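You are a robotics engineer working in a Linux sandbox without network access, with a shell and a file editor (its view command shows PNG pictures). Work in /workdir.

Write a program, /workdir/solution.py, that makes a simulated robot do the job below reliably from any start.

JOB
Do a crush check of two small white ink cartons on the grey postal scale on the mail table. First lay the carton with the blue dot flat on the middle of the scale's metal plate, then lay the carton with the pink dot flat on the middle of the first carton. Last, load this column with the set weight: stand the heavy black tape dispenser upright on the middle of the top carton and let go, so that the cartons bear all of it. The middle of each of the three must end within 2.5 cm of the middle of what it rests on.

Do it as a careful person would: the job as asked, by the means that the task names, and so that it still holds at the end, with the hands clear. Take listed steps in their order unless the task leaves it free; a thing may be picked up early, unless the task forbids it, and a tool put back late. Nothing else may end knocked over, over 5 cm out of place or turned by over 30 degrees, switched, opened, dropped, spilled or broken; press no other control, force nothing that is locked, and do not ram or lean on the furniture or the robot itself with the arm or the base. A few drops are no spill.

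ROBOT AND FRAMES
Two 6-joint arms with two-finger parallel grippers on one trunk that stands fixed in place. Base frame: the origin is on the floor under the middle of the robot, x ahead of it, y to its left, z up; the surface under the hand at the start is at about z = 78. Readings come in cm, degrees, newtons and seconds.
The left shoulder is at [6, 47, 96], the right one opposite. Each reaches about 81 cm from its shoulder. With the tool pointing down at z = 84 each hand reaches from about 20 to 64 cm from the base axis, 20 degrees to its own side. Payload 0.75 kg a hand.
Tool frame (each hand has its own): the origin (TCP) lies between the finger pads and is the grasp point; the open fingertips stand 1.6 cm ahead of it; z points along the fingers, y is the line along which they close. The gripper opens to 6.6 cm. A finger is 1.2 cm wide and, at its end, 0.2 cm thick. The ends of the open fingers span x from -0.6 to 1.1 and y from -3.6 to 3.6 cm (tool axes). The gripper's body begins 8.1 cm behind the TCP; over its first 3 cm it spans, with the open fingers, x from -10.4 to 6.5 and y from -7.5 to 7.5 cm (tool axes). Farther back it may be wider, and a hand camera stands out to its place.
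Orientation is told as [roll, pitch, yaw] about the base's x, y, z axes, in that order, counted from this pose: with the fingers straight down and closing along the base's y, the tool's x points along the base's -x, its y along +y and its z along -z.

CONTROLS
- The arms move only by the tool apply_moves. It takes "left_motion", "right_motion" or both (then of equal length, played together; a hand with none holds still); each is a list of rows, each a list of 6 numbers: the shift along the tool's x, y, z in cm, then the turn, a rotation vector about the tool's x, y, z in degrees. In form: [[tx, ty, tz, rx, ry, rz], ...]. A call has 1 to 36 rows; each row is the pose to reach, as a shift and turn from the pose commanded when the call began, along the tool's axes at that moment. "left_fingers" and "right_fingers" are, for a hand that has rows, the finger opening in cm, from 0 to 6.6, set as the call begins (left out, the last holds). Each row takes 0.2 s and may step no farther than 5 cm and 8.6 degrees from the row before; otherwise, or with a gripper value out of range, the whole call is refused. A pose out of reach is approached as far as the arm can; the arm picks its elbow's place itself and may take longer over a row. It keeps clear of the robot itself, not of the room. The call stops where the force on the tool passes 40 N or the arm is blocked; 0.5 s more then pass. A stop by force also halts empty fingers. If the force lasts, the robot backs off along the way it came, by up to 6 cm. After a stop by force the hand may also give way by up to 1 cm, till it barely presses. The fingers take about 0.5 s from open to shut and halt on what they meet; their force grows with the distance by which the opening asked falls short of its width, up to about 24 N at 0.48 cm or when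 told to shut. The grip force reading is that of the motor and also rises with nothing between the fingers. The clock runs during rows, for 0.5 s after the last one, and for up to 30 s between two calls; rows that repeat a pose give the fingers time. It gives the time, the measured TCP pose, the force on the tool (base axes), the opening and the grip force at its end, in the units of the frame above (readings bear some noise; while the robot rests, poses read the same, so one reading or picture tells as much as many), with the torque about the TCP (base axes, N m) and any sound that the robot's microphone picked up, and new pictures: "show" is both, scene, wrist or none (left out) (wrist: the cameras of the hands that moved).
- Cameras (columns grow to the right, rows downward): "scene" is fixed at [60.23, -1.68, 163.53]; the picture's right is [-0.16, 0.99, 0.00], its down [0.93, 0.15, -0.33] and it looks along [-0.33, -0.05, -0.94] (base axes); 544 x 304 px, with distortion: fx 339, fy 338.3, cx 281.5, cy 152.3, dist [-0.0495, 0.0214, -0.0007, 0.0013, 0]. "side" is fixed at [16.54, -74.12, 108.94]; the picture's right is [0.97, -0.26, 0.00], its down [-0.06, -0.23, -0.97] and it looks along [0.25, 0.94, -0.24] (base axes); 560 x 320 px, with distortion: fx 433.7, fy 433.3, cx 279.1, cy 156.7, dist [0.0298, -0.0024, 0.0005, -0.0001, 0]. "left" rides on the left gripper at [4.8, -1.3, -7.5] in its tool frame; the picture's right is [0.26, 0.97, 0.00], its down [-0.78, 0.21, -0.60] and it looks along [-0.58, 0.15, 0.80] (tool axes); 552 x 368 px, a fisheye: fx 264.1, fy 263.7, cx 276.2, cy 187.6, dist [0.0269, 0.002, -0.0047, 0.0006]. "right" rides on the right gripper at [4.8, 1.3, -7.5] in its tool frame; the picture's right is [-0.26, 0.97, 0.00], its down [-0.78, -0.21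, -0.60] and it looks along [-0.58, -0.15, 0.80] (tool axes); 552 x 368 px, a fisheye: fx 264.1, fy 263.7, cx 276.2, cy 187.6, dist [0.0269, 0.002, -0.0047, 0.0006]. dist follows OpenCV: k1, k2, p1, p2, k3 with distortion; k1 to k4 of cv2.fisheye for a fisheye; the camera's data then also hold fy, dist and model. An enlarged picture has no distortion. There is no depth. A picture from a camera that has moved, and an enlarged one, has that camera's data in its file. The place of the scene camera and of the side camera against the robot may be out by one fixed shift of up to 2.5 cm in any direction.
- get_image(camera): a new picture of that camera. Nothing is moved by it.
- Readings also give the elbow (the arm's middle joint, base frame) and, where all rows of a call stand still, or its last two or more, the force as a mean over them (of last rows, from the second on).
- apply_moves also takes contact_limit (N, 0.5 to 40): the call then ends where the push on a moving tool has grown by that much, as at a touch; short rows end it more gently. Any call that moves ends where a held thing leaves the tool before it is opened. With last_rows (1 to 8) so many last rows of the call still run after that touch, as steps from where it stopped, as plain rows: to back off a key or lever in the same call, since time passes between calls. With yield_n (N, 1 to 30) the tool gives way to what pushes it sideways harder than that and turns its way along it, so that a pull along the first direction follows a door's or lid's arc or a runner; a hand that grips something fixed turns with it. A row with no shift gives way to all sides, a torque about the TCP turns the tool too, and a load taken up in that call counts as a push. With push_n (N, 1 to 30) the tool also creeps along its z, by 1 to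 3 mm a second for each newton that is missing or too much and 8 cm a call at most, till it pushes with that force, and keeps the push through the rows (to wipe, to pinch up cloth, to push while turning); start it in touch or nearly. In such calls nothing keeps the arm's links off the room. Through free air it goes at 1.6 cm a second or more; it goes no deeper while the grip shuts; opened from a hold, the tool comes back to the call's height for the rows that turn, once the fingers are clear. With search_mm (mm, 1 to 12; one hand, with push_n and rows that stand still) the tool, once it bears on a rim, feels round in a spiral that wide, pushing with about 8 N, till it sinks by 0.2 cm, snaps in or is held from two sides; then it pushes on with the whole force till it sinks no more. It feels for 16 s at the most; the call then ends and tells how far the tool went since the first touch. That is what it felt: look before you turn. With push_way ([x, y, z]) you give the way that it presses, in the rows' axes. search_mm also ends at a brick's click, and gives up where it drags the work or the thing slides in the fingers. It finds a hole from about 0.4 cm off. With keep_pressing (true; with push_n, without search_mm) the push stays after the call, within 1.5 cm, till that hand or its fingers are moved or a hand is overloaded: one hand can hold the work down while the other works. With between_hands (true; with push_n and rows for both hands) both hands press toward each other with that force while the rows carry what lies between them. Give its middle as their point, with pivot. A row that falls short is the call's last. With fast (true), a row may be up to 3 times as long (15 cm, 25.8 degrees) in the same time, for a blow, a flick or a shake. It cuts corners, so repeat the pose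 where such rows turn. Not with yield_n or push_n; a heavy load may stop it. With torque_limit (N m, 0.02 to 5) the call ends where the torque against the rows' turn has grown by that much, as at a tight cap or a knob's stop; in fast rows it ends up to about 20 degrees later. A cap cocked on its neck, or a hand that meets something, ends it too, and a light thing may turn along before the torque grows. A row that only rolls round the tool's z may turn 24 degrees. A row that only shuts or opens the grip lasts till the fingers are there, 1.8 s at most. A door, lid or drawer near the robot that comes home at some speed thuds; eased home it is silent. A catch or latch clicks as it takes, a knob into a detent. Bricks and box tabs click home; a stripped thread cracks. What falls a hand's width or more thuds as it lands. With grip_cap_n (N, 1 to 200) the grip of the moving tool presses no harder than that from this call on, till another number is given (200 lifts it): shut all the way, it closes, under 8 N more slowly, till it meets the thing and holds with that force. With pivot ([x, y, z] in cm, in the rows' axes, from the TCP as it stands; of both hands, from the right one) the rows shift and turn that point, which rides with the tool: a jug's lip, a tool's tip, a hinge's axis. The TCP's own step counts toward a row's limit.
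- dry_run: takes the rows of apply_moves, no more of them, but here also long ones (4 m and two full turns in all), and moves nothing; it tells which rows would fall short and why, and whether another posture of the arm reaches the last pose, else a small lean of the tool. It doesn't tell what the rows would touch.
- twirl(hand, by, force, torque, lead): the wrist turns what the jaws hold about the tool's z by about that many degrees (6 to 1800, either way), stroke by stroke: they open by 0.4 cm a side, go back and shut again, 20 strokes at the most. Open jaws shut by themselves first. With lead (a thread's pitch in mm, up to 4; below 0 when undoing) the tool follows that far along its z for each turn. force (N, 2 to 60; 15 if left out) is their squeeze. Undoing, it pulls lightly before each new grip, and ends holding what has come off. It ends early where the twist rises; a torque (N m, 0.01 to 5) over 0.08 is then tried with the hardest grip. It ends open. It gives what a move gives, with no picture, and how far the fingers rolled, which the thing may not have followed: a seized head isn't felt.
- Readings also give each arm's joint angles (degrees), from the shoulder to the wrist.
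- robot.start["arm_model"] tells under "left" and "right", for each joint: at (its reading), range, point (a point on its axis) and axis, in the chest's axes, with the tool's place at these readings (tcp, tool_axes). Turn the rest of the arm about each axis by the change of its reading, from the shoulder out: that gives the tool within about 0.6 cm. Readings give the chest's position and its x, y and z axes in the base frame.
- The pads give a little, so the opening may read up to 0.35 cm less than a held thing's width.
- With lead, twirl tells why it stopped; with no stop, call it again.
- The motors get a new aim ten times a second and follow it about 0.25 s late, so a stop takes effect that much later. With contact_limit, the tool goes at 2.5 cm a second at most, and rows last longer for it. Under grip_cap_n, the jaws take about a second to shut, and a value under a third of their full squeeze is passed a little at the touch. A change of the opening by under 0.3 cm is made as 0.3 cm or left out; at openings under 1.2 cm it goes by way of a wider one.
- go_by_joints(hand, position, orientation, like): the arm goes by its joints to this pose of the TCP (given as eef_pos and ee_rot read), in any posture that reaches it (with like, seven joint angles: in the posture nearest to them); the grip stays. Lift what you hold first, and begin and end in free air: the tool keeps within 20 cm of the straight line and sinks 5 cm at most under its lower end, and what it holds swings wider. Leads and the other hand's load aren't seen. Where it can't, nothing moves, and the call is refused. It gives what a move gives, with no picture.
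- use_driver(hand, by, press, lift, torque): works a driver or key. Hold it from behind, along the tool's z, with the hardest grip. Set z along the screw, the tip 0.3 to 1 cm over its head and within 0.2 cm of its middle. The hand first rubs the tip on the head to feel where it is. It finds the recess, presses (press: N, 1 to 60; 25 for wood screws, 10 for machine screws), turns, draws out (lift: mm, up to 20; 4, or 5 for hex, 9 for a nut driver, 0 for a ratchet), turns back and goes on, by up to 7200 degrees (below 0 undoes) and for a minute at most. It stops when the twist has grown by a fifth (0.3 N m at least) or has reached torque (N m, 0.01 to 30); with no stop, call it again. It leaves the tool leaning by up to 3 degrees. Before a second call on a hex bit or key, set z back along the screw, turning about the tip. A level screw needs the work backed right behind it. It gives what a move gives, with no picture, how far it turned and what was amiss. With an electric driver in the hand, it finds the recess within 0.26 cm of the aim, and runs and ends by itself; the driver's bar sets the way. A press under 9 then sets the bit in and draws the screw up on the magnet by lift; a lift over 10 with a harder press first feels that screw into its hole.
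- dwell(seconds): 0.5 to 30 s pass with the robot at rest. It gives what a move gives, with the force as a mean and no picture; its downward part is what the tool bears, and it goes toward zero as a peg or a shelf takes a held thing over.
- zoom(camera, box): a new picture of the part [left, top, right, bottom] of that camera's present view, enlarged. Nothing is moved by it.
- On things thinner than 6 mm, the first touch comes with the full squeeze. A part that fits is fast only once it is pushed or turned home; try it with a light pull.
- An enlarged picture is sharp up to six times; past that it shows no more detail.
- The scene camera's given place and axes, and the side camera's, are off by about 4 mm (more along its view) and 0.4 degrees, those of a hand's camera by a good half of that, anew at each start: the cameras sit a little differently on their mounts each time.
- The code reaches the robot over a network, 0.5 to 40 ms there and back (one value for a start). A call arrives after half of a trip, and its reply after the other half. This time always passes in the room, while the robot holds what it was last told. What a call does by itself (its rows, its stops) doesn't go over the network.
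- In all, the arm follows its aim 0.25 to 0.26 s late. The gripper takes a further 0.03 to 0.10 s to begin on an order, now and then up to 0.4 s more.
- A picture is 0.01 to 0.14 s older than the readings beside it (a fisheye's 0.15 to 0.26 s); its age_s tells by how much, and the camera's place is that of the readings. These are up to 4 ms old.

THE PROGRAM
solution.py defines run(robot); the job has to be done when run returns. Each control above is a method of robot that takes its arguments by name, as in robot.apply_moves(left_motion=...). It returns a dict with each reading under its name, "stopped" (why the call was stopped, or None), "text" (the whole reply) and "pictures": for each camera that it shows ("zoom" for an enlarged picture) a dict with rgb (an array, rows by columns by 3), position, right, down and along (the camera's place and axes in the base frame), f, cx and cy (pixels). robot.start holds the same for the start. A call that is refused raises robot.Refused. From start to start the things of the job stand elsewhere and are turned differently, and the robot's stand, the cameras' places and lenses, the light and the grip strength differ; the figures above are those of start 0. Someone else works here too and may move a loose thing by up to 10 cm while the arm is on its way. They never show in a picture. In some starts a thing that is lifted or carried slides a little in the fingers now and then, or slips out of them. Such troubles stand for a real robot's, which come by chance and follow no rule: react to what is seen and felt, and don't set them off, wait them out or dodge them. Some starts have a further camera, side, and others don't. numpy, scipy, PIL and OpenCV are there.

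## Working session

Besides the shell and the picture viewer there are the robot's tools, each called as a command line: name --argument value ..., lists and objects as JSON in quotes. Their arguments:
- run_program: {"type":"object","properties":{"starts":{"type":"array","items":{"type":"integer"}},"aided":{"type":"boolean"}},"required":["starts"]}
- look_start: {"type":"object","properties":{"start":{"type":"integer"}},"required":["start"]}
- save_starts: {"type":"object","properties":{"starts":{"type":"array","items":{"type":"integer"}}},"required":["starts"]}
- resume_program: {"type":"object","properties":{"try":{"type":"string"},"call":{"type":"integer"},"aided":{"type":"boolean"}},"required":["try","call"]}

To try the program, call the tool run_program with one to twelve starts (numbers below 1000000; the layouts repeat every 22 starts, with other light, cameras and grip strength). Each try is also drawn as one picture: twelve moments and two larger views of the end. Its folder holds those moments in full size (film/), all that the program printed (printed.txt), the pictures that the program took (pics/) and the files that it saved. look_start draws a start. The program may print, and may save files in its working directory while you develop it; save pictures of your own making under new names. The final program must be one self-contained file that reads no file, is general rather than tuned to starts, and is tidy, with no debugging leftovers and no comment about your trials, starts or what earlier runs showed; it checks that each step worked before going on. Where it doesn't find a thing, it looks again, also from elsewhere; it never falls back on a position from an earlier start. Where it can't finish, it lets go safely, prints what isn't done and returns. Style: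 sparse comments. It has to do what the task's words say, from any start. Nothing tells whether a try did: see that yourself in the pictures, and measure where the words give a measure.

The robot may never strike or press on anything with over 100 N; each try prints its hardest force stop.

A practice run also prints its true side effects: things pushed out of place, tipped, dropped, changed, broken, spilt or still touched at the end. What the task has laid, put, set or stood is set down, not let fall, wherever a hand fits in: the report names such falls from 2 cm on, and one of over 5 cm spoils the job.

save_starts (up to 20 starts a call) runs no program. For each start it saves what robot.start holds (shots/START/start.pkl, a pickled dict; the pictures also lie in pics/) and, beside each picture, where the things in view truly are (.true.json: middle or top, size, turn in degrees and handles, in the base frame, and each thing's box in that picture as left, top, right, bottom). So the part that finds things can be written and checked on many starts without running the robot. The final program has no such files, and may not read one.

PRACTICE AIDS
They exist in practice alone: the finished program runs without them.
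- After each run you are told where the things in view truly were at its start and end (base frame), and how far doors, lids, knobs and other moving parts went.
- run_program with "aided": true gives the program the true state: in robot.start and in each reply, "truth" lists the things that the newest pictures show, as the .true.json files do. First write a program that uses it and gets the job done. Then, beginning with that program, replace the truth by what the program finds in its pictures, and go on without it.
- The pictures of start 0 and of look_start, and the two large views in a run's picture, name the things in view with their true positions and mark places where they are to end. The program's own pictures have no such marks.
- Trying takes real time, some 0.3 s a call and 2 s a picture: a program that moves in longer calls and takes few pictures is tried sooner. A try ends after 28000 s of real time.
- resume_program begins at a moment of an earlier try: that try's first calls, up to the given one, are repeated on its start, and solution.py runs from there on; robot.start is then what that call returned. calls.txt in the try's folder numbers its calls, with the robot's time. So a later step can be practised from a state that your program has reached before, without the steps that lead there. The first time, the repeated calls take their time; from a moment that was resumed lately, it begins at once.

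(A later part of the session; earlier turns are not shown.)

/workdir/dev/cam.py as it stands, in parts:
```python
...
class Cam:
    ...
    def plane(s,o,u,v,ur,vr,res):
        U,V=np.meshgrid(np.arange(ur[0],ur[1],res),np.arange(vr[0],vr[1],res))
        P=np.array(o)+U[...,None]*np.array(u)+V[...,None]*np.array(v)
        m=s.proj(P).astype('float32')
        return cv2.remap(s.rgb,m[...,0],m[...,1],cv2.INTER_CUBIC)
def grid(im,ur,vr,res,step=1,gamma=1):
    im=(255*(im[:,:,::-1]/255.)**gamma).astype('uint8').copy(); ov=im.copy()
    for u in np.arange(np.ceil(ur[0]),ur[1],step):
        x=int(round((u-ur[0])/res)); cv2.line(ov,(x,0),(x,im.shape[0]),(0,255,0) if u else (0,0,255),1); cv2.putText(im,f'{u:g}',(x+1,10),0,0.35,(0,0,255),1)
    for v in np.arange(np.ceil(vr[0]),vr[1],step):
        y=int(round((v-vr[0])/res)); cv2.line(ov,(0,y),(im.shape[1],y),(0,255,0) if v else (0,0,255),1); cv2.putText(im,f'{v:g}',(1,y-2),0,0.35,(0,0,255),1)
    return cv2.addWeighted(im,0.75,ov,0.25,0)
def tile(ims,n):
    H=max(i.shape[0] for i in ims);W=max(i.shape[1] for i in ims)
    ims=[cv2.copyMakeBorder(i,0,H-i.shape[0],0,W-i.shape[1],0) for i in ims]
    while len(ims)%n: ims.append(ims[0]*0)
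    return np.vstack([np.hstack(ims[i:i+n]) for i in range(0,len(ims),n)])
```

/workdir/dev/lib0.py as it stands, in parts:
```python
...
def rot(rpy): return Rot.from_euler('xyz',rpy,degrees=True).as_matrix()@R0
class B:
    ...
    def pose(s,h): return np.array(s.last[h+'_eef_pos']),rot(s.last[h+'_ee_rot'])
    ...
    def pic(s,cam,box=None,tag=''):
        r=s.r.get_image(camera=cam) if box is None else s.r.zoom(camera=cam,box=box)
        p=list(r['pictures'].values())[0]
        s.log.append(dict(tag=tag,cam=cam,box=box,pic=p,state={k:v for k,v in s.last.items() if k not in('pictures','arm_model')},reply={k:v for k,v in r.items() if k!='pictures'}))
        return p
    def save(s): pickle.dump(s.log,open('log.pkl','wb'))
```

View /workdir/dev/m1.png

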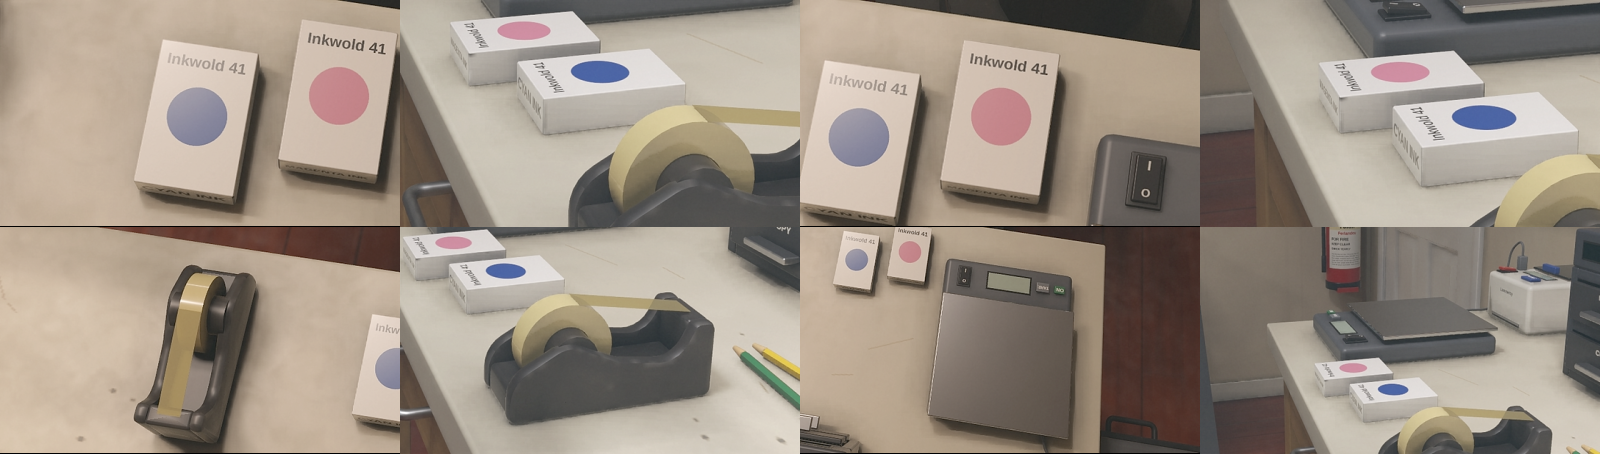

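View /workdir/dev/m2.png

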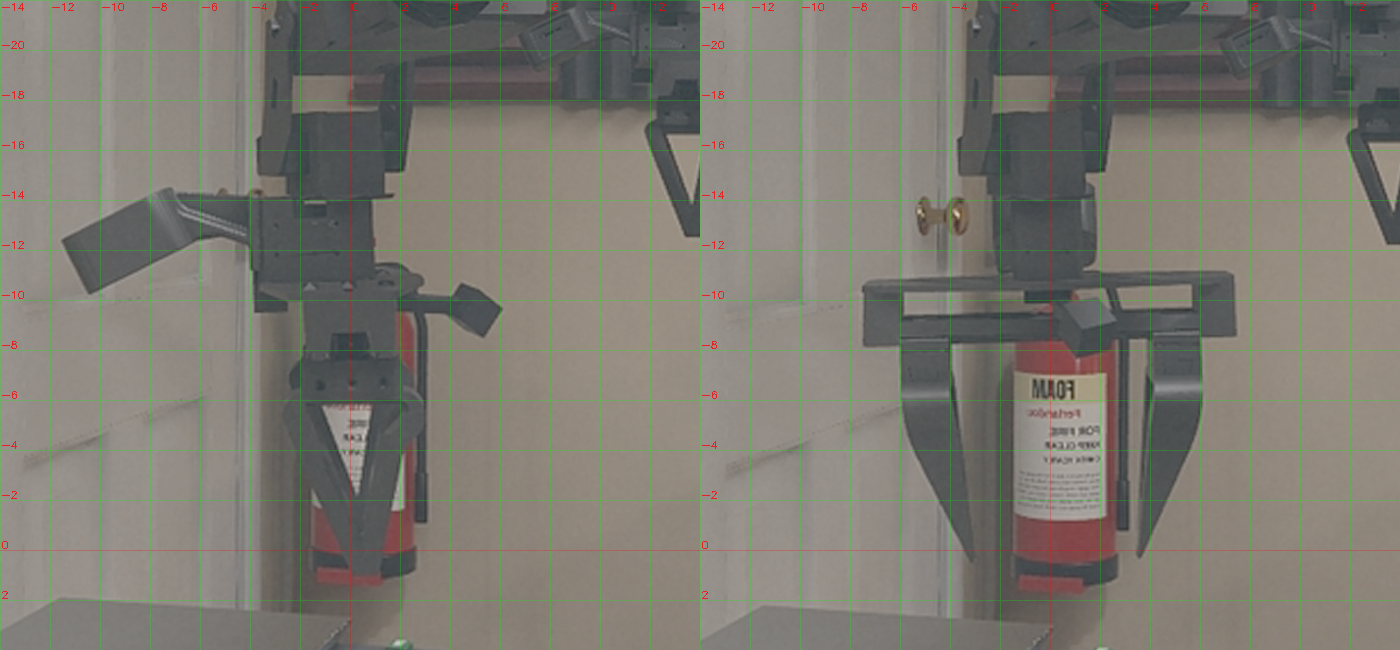

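```bash
cd /workdir; python3 - <<'E'
import sys; sys.path.insert(0,'dev')
from cam import *; import pickle
L=pickle.load(open('runs/004_start0/log.pkl','rb'))
C=[Cam(e['pic']) for e in L]
def g(c,o,u,v,ur,vr,res,step=1,gam=0.7): return grid(c.plane(o,u,v,ur,vr,res),ur,vr,res,step,gam)
a=g(C[2],[36,-4,80.4],[0,1,0],[1,0,0],(-5,5),(-6.5,6.5),0.025)
b=g(C[4],[39.5,-29.1,83],[1,0,0],[0,-1,0],(-10,10),(-5,5),0.025)
c=g(C[5],[39.5,-32,78],[1,0,0],[0,0,-1],(-10,10),(-10,3),0.025)
d=g(C[6],[51,12,82.4],[0,1,0],[1,0,0],(-13,13),(-17,11),0.05,2)
cv2.imwrite('dev/m1.png',np.vstack([tile([a,c],2)[:,:1600],tile([d,b],2)[:,:1600]]))
E
```

```text
(no output)
```

View /workdir/dev/m1.png

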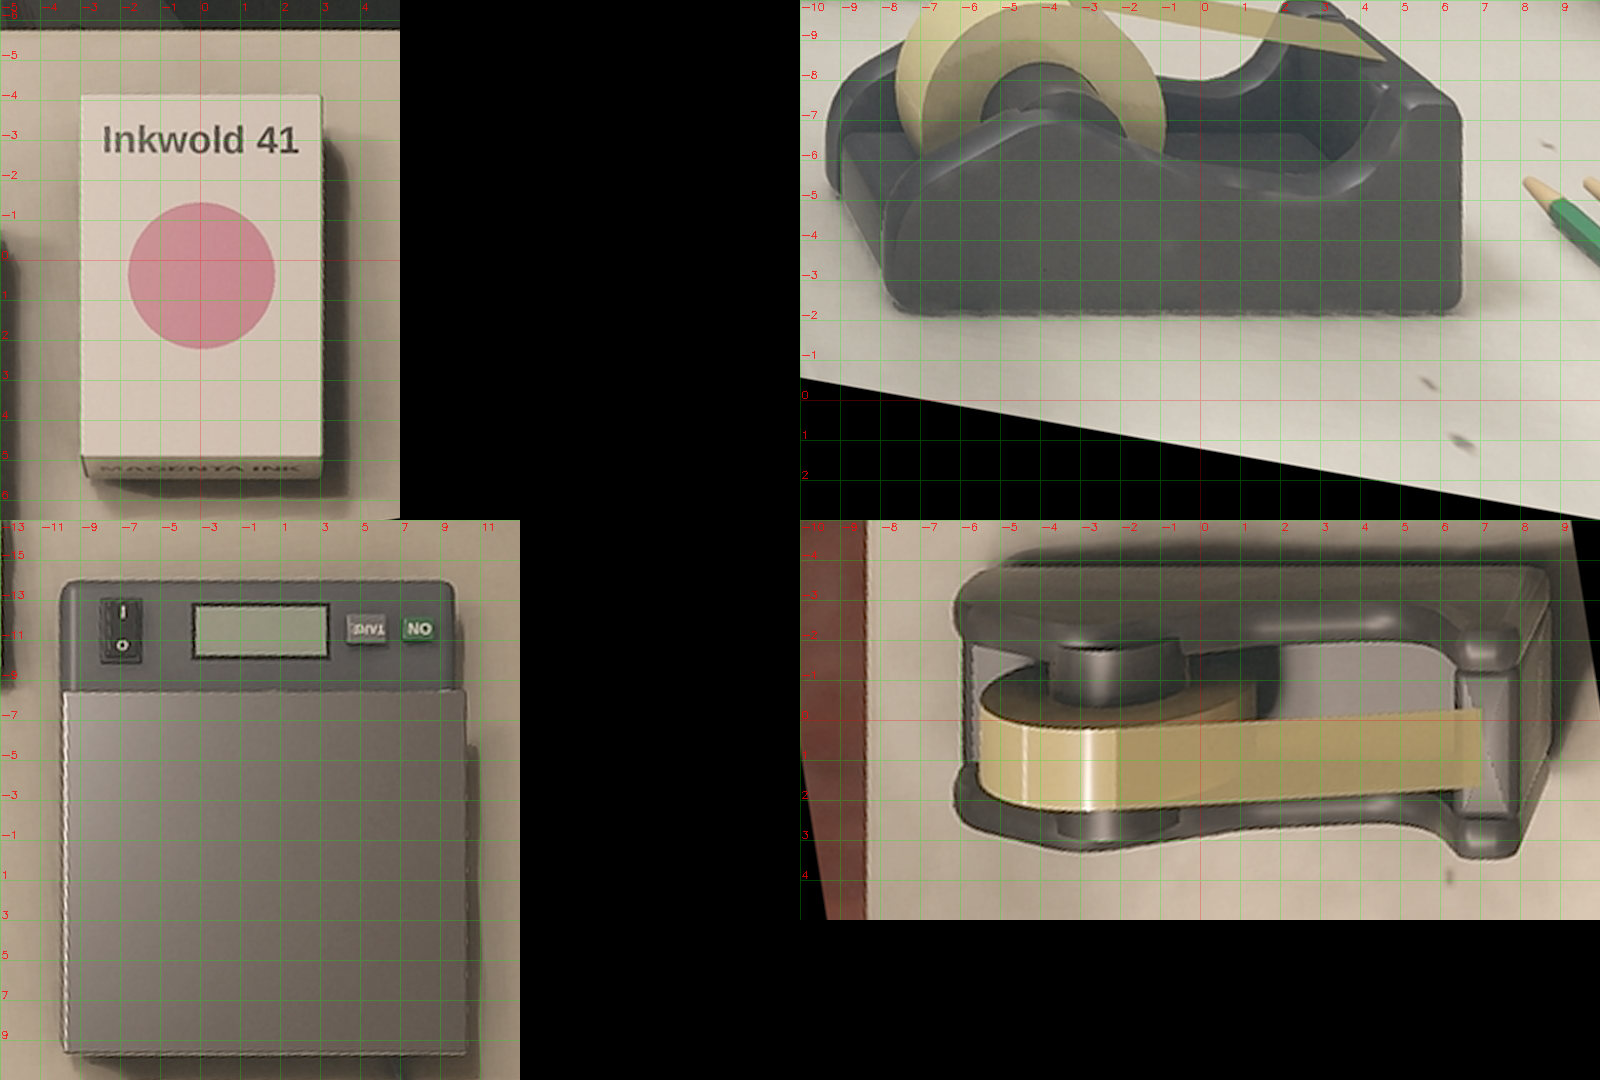

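```bash
cd /workdir; cat >> dev/lib0.py <<'E'
class A:
    """commanded-pose tracking"""
    def __init__(s,b,h):
        s.b=b; s.h=h; s.p,s.R=b.pose(h); s.hist=[]
    def to(s,p,R,step=3,hold=0,**kw):
        t=s.R.T@(np.array(p,float)-s.p); rv=np.degrees(Rot.from_matrix(s.R.T@R).as_rotvec())
        n=int(max(1,np.ceil(np.linalg.norm(t)/step),np.ceil(np.linalg.norm(rv)/6)))
        rows=[list(np.r_[t,rv]*(i+1)/n) for i in range(n)]; rows+=[rows[-1]]*hold
        r=s.b.last=s.b.r.apply_moves(**{s.h+'_motion':[[float(x) for x in r] for r in rows]},**kw)
        s.p,s.R=np.array(p,float),R
        s.hist.append(dict(p=s.p,R=s.R,r={k:v for k,v in r.items() if k!='pictures'}))
        if r['stopped']: print('STOP',r['stopped'])
        return r
E
cat > solution.py <<'E'
import sys,os
sys.path.insert(0,'/workdir/dev')
from lib0 import *
import lib0
def run(robot):
    b=B(robot)
    T={t['name']:t for t in robot.start['truth']}
    L,R=A(b,'left'),A(b,'right')
    L.to([25,45,105],rot([0,0,0]))
    print(robot.dry_run(right_motion=[[0,0,1,0,0,0],[-60,0,0,0,0,0]])['text'][:500])
    rng=np.random.default_rng(0)
    for base,rpy in [([38,-12,92],[0,0,0]),([50,-5,92],[0,-30,0]),([38,-30,92],[0,0,0])]:
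        R.to(base,rot(rpy))
        for i in range(20):
            R.to(np.array(base)+rng.uniform(-1,1,3)*(1.5 if i<12 else 0.4),rot(np.array(rpy)+rng.uniform(-1,1,3)*(3 if i<12 else 0.7)),hold=3)
    c=np.array(T['cyan ink box']['centre']); m=np.array(T['magenta ink box']['centre']); d=np.array(T['tape dispenser']['centre'])
    for p,rpy in [(c+[0,0,20],[0,0,0]),(c+[0,0,10],[0,0,0]),(c+[0,0,5],[0,0,0]),(c+[0,0,5],[0,-30,0]),(c+[0,0,10],[0,-30,0]),(c+[0,0,10],[0,0,45]),(m+[0,0,10],[0,-30,0]),(m+[0,0,5],[0,-30,0]),
        (d+[0,0,18],[0,0,0]),(d+[0,0,10],[0,0,0]),(d+[0,0,6],[0,0,0]),(d+[0,0,7],[0,-25,0]),(d+[0,0,12],[0,20,0]),(d+[0,0,10],[0,0,80]),(d+[0,0,10],[0,0,-80]),(d+[-6,0,10],[0,0,0])]:
        R.to(p,rot(rpy),hold=2); b.pic('right'); b.pic('right',[120,0,440,230])
    R.to([25,-45,105],rot([0,0,0]))
    for p,rpy in [([40,12,105],[0,0,0]),([40,12,95],[0,0,0]),([51,12,95],[0,0,0]),([51,12,90],[0,-20,0]),([45,12,100],[0,20,0]),(m+[0,0,10],[0,-30,0]),(m+[0,0,5],[0,-30,0]),(m+[0,0,10],[0,-30,-50])]:
        L.to(p,rot(rpy),hold=2); b.pic('left'); b.pic('left',[120,0,440,230])
    b.save(); pickle.dump((L.hist,R.hist,robot.start['arm_model'],T),open('hist.pkl','wb'))
E
```

```text
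(no output)
```

run_program --starts '[0]' --aided true

```text
start 0: the program ran to its end; ended at 149 s after 138 calls; force stops 0; side effects: none; picture: runs/005_start0/film.png
truly, at the start (base frame, cm): cyan ink box middle [38.6, -12.2, 79.2], turned 90.0 degrees; postal scale pan top [51.0, 12.0, 82.4], turned -90.0 degrees; magenta ink box middle [36.0, -4.0, 79.2], turned 90.0 degrees; tape dispenser middle [39.5, -29.1, 81.6], turned -180.0 degrees; postal scale unit switch middle [38.8, 5.0, 81.5], turned to -7.0 degrees (shut -7.0, open 7.0); postal scale tare button middle [38.8, 17.2, 81.3], slid to -0.0 (shut 0.0, open 0.2); disc duplicator check button middle [64.7, -22.3, 95.5], slid to -0.0 (shut 0.0, open 0.2); disc duplicator copy button middle [64.7, -19.0, 95.5], slid to -0.0 (shut 0.0, open 0.2); postal scale power button middle [38.8, 19.8, 81.3], slid to -0.0 (shut 0.0, open 0.2); disc duplicator power switch middle [69.0, -22.0, 98.5], turned to -7.0 degrees (shut -7.0, open 7.0); scale pan middle [51.0, 12.0, 82.1], slid to 0.05 (shut -0.1, open 0.7); postal scale middle [48.0, 12.0, 79.5], turned -90.0 degrees; blunt pencil middle [52.0, -35.2, 78.4], turned -93.0 degrees; blunt pencil middle [55.0, -35.2, 78.4], turned -84.0 degrees; duplicator master tray middle [70.7, -16.0, 87.3], slid to 0.0 (shut 0.0, open 14.5); disc duplicator middle [75.5, -16.0, 88.0], turned -90.0 degrees
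truly, at the end (base frame, cm): cyan ink box middle [38.6, -12.2, 79.2], turned 90.0 degrees; postal scale pan top [51.0, 12.0, 82.4], turned -90.0 degrees; magenta ink box middle [35.8, -3.5, 79.2], turned 82.0 degrees; tape dispenser middle [39.5, -29.1, 81.6], turned -180.0 degrees; postal scale unit switch middle [38.8, 5.0, 81.5], turned to -7.0 degrees (shut -7.0, open 7.0); postal scale middle [48.0, 12.0, 79.5], turned -90.0 degrees; scale pan middle [51.0, 12.0, 82.1], slid to 0.05 (shut -0.1, open 0.7); postal scale tare button middle [38.8, 17.2, 81.3], slid to -0.0 (shut 0.0, open 0.2); mail table far left drawer middle [48.3, -7.2, 65.6], slid to 0.0 (shut 0.0, open 35.2); postal scale power button middle [38.8, 19.8, 81.3], slid to -0.0 (shut 0.0, open 0.2); disc duplicator copy button middle [64.7, -19.0, 95.5], slid to -0.0 (shut 0.0, open 0.2); disc duplicator check button middle [64.7, -22.3, 95.5], slid to -0.0 (shut 0.0, open 0.2); blunt pencil middle [52.0, -35.2, 78.4], turned -93.0 degrees; duplicator master tray middle [70.7, -16.0, 87.3], slid to 0.0 (shut 0.0, open 14.5); coaster with transfer middle [40.0, -61.0, 78.2], turned -85.0 degrees; duplicator copy tray middle [70.7, -16.0, 80.5], slid to 0.0 (shut 0.0, open 14.5)
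truly, parts that move: postal scale unit switch turns from -7 (shut) to 7 (open) degrees: -7 at the start, -7 to -7 on the way, -7 at the end; postal scale tare button slides from 0 (shut) to 2 (open) mm: -0 at the start, -0 to -0 on the way, -0 at the end; disc duplicator check button slides from 0 (shut) to 2 (open) mm: -0 at the start, -0 to -0 on the way, -0 at the end; disc duplicator copy button slides from 0 (shut) to 2 (open) mm: -0 at the start, -0 to -0 on the way, -0 at the end; postal scale power button slides from 0 (shut) to 2 (open) mm: -0 at the start, -0 to -0 on the way, -0 at the end; disc duplicator power switch turns from -7 (shut) to 7 (open) degrees: -7 at the start, -7 to -7 on the way, -7 at the end; scale pan slides from -1 (shut) to 7 (open) mm: 0.5 at the start, 0.5 to 0.5 on the way, 0.5 at the end; duplicator master tray slides from 0 (shut) to 145 (open) mm: 0 at the start, 0 to 0 on the way, 0 at the end
right hand would fall short: row 2 (row 2: the arm is stretched; short by 43.2 cm and 0.0 degrees; no clear posture reaches the last pose from here)
```

```bash
cd /workdir; cat > dev/kin.py <<'E'
import numpy as np
from scipy.spatial.transform import Rotation as Rot
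IDX=[0,1,3,4,5,6]
class Kin:
    def __init__(s,m):
        s.at=np.array(m['at'])[IDX]; s.pt=np.array(m['point'])[IDX]+[0,0,96]; s.ax=np.array(m['axis'])[IDX]; s.ax/=np.linalg.norm(s.ax,axis=1)[:,None]
        s.tcp=np.array(m['tcp'])+[0,0,96]; s.R=np.array(m['tool_axes']).T
        u,_,v=np.linalg.svd(s.R); s.R=u@v
    def fk(s,q):
        R=np.eye(3); t=np.zeros(3); P=[];A=[]
        for a,p,d in zip(s.ax,s.pt,np.radians(q-s.at)):
            P.append(R@p+t);A.append(R@a)
            r=Rot.from_rotvec(a*d).as_matrix(); t=t+R@(p-r@p); R=R@r
        p=R@s.tcp+t; P=np.array(P);A=np.array(A)
        J=np.vstack([np.cross(A,p-P).T*np.pi/180,A.T])
        return p,R@s.R,J
    def ik(s,p,R,q):
        q=np.array(q,float)
        for i in range(30):
            a,B,J=s.fk(q); e=np.r_[p-a,np.degrees(Rot.from_matrix(R@B.T).as_rotvec())]
            q+=np.linalg.solve(J.T@J+1e-5*np.eye(6),J.T@e)
            if np.abs(e).max()<1e-4: break
        return q
E
python3 - <<'E'
import sys; sys.path.insert(0,'dev')
from kin import *; from lib0 import rot; import pickle
np.set_printoptions(precision=2,suppress=True,linewidth=200)
Lh,Rh,M,T=pickle.load(open('runs/005_start0/hist.pkl','rb'))
K=Kin(M['right']); qp=None
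for i,e in enumerate(Rh[:43]):
    r=e['r']; q0=np.array(r['right_joint angles'])[IDX]
    q=K.ik(np.array(r['right_eef_pos']),rot(r['right_ee_rot']),q0); qc=K.ik(e['p'],e['R'],q0)
    J=K.fk(q)[2]; tau=(J[:3].T*180/np.pi/100)@np.array(r['right_ft_force'])+J[3:].T@np.array(r['right_moment'])
    if i in range(0,20) or i in range(21,27): print(i,'dq',q-qp if qp is not None else '','s',qc-q,'tau',tau, np.abs(q-q0).max().round(2))
    qp=q
for e in Lh: print(e['p'],e['r']['left_eef_pos'],e['r']['left_ee_rot'],e['r']['left_ft_force'])
L=pickle.load(open('runs/005_start0/log.pkl','rb'))
print([ (i,t['centre'],t['yaw']) for i,e in enumerate(L) for t in e['reply'].get('truth',[]) if t['name']=='magenta ink box' and t['yaw']!=90][:2])
E
```

```text
0 dq  s [ 0.12  0.84 -0.68  0.06 -0.52  0.01] tau [-0.45  1.76  6.07 -0.21  4.13 -0.05] 0.11
1 dq [-0.21  2.66 -1.63 -0.68  1.59 -2.46] s [-0.28  0.84 -0.66 -0.04  0.23 -0.46] tau [-0.01  2.13  6.37  0.14  3.62  0.04] 0.07
2 dq [-0.51 -0.03 -0.42  3.76 -1.45  3.63] s [-0.19 -0.97 -0.18  0.23 -0.66 -0.04] tau [ 0.22  2.81  3.04 -0.14  1.31 -0.05] 0.06
3 dq [-1.12 -0.   -1.41 -2.78  4.23 -3.33] s [-0.22 -0.68 -0.35 -0.07  0.06 -0.32] tau [0.13 2.69 2.53 0.18 0.35 0.05] 0.04
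4 dq [ 2.52 -0.03  2.99 -1.39 -4.05  2.04] s [ 0.12 -0.44  0.48  0.34 -0.48  0.15] tau [-0.49 -1.54 -4.14 -0.11 -2.15  0.03] 0.1
5 dq [-2.11 -1.68 -0.09  3.85 -0.1  -2.92] s [-0.24 -1.75 -0.29  0.22 -0.12 -0.35] tau [ 0.37  2.97  0.24  0.08 -1.21  0.02] 0.05
6 dq [ 0.2  -0.    1.17 -1.35 -3.35  2.49] s [ 0.15  0.25  0.36 -0.3  -0.24  0.17] tau [-0.03 -2.7  -2.85  0.15 -0.66  0.03] 0.05
7 dq [ 2.13  1.05 -6.16 -1.45  7.08  2.67] s [ 0.29  0.53 -0.43 -0.14  0.11  0.08] tau [-0.35  2.01  6.46 -0.07  3.93 -0.  ] 0.07
8 dq [-1.58 -1.09  8.04  0.52 -8.66 -3.85] s [-0.04 -2.01  0.75  0.05 -0.56 -0.03] tau [ 0.99 -0.6  -6.11  0.36 -4.04  0.02] 0.1
9 dq [ 2.22  0.79 -6.44  0.2   8.92  5.62] s [ 0.16  0.38 -0.38  0.19  0.35  0.16] tau [-0.35  1.62  6.39 -0.21  3.98 -0.01] 0.09
10 dq [-1.64 -2.22  8.69 -0.85 -9.44 -1.32] s [-0.17 -2.17  0.69  0.12 -0.23 -0.25] tau [-0.02 -0.66 -6.12  0.06 -3.95 -0.02] 0.06
11 dq [ 0.02  0.08 -0.15 -0.41  0.07 -3.14] s [-0.06 -0.34 -0.1   0.05 -0.06 -0.51] tau [0.01 1.9  4.62 0.16 2.52 0.08] 0.1
12 dq [ 2.59  3.25 -8.01 -0.52  7.27  0.95] s [-0.08  0.62 -0.68  0.09  0.5  -0.38] tau [-0.58  1.82  6.2  -0.12  3.74 -0.06] 0.08
13 dq [-1.83  0.02  1.25  0.91 -1.82 -0.55] s [-0.24 -1.37  0.5   0.29 -0.22 -0.21] tau [ 0.43 -0.84 -5.23  0.11 -3.39  0.03] 0.15
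14 dq [-0.67 -0.09  0.13  0.07  0.02 -0.19] s [-0.24 -1.54  0.38  0.2  -0.17 -0.39] tau [ 0.29  1.28 -2.15  0.02 -2.55  0.  ] 0.04
15 dq [ 0.18 -0.32  0.94 -0.01 -1.05  0.19] s [ 0.14 -2.01  0.82  0.19 -0.55  0.07] tau [ 0.07 -0.95 -6.09 -0.   -3.99 -0.03] 0.08
16 dq [-0.34 -0.01 -0.26  0.94  0.04 -1.2 ] s [-0.07 -0.28 -0.65  0.12  0.34  0.16] tau [ 0.19  2.89  4.55 -0.03  1.9  -0.01] 0.09
17 dq [ 0.41 -0.07  0.03 -0.48  0.25  1.95] s [ 0.3  -1.71  0.4   0.02  0.05  0.18] tau [-0.56 -0.1  -4.83 -0.16 -3.99 -0.03] 0.05
18 dq [-0.01 -0.03 -0.03 -0.38  0.01 -0.7 ] s [-0.06 -0.61 -0.35  0.09  0.01 -0.38] tau [-0.07  1.01  0.38  0.12 -0.07  0.05] 0.05
19 dq [ 0.26  0.02 -0.07 -0.13  1.12  1.28] s [ 0.18 -1.26  0.21  0.03 -0.18  0.16] tau [ 0.11  2.05  0.9   0.14 -0.57  0.01] 0.11
21 dq [  3.22  13.67 -20.24 -25.19 -12.4   10.71] s [ 0.12  0.6  -0.52 -0.43 -0.64  0.25] tau [-2.01  2.57  6.57  0.59  5.13  0.04] 0.07
22 dq [ 0.84  0.12  0.84 -2.12 -0.25  2.85] s [-0.   -1.52  0.08 -0.03  0.09 -0.11] tau [-0.01  1.54 -0.66  0.07 -1.55  0.02] 0.08
23 dq [-1.85  1.91 -2.4   1.55  0.1  -3.55] s [-0.23  0.36 -0.2   0.25 -0.34 -0.36] tau [-1.87  2.38  6.4   0.46  4.84  0.02] 0.13
24 dq [-0.    1.65 -4.23  2.5   2.33 -2.43] s [ 0.08  0.12  0.01  0.06 -0.21 -0.05] tau [-2.4   3.22  7.41  0.35  5.55 -0.05] 0.16
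25 dq [-0.41 -0.03 -0.9   0.23  0.95  0.97] s [-0.24 -0.24  0.06  0.25  0.02  0.27] tau [-1.24  2.03  4.26  0.19  3.02 -0.06] 0.1
26 dq [ 1.85 -0.2   7.43 -1.79 -7.89  1.46] s [ 0.16 -2.35  0.73 -0.28 -0.66  0.3 ] tau [ 1.86  0.13 -5.43 -0.18 -4.71  0.05] 0.24
[ 25.  45. 105.] [25.27, 44.96, 104.7] [-1.0, 0.2, -0.1] [11.0, -2.4, 4.2]
[ 40.  12. 105.] [39.83, 12.2, 105.48] [-0.6, 0.2, -0.1] [-16.6, 18.2, -11.6]
[40. 12. 95.] [40.1, 11.85, 95.85] [-0.9, -0.1, 0.0] [3.2, -2.9, 6.1]
[51. 12. 95.] [50.88, 11.82, 95.57] [-0.6, 0.1, 0.0] [-19.8, 14.9, -4.5]
[51. 12. 90.] [50.94, 12.13, 88.44] [0.7, -18.2, -0.1] [19.1, -16.3, -1.8]
[ 45.  12. 100.] [46.16, 11.87, 98.69] [-1.0, 11.8, -0.5] [-7.7, 6.4, -0.8]
[36.  -4.  89.2] [38.78, -3.79, 86.73] [-0.2, -37.5, 0.1] [-4.7, 13.8, 2.2]
[36.  -4.  84.2] [39.12, -4.03, 81.66] [0.0, -37.5, -0.3] [-9.2, 19.1, 4.1]
[36.  -4.  89.2] [38.43, -3.87, 84.67] [7.4, -33.4, -53.8] [8.7, -20.1, -5.1]
[(46, [35.8, -3.5, 79.2], 82.0), (47, [35.8, -3.5, 79.2], 82.0)]
```

```bash
cd /workdir; python3 - <<'E'
import sys; sys.path.insert(0,'dev')
from cam import *; import pickle
L=pickle.load(open('runs/005_start0/log.pkl','rb'))
ims=[L[2*i]['pic']['rgb'][:,:,::-1] for i in [1,2,3,9,10,11,13,17,18]]
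cv2.imwrite('dev/m1.png',tile(ims,3))
print([L[i]['pic']['rgb'].shape for i in (0,1)],{k:v for k,v in L[5]['pic'].items() if k!='rgb'},{k:v for k,v in L[4]['pic'].items() if k!='rgb'})
E
```

```text
[(368, 552, 3), (552, 552, 3)] {'position': array([ 33.94, -10.67,  92.55]), 'right': array([0.2609, 0.9652, 0.0168]), 'down': array([ 0.7681, -0.2181,  0.6022]), 'along': array([ 0.5848, -0.1442, -0.7982]), 'f': 327.5, 'cx': 266.9, 'cy': 409.0, 'age_s': 0.26} {'position': array([ 33.94, -10.67,  92.55]), 'right': array([0.2609, 0.9652, 0.0168]), 'down': array([ 0.768 , -0.2181,  0.6022]), 'along': array([ 0.5848, -0.1442, -0.7982]), 'f': 264.1, 'cx': 276.2, 'cy': 187.6, 'fy': 263.7, 'dist': array([ 0.0269,  0.002 , -0.0047,  0.0006]), 'model': 'fisheye', 'age_s': 0.24}
```

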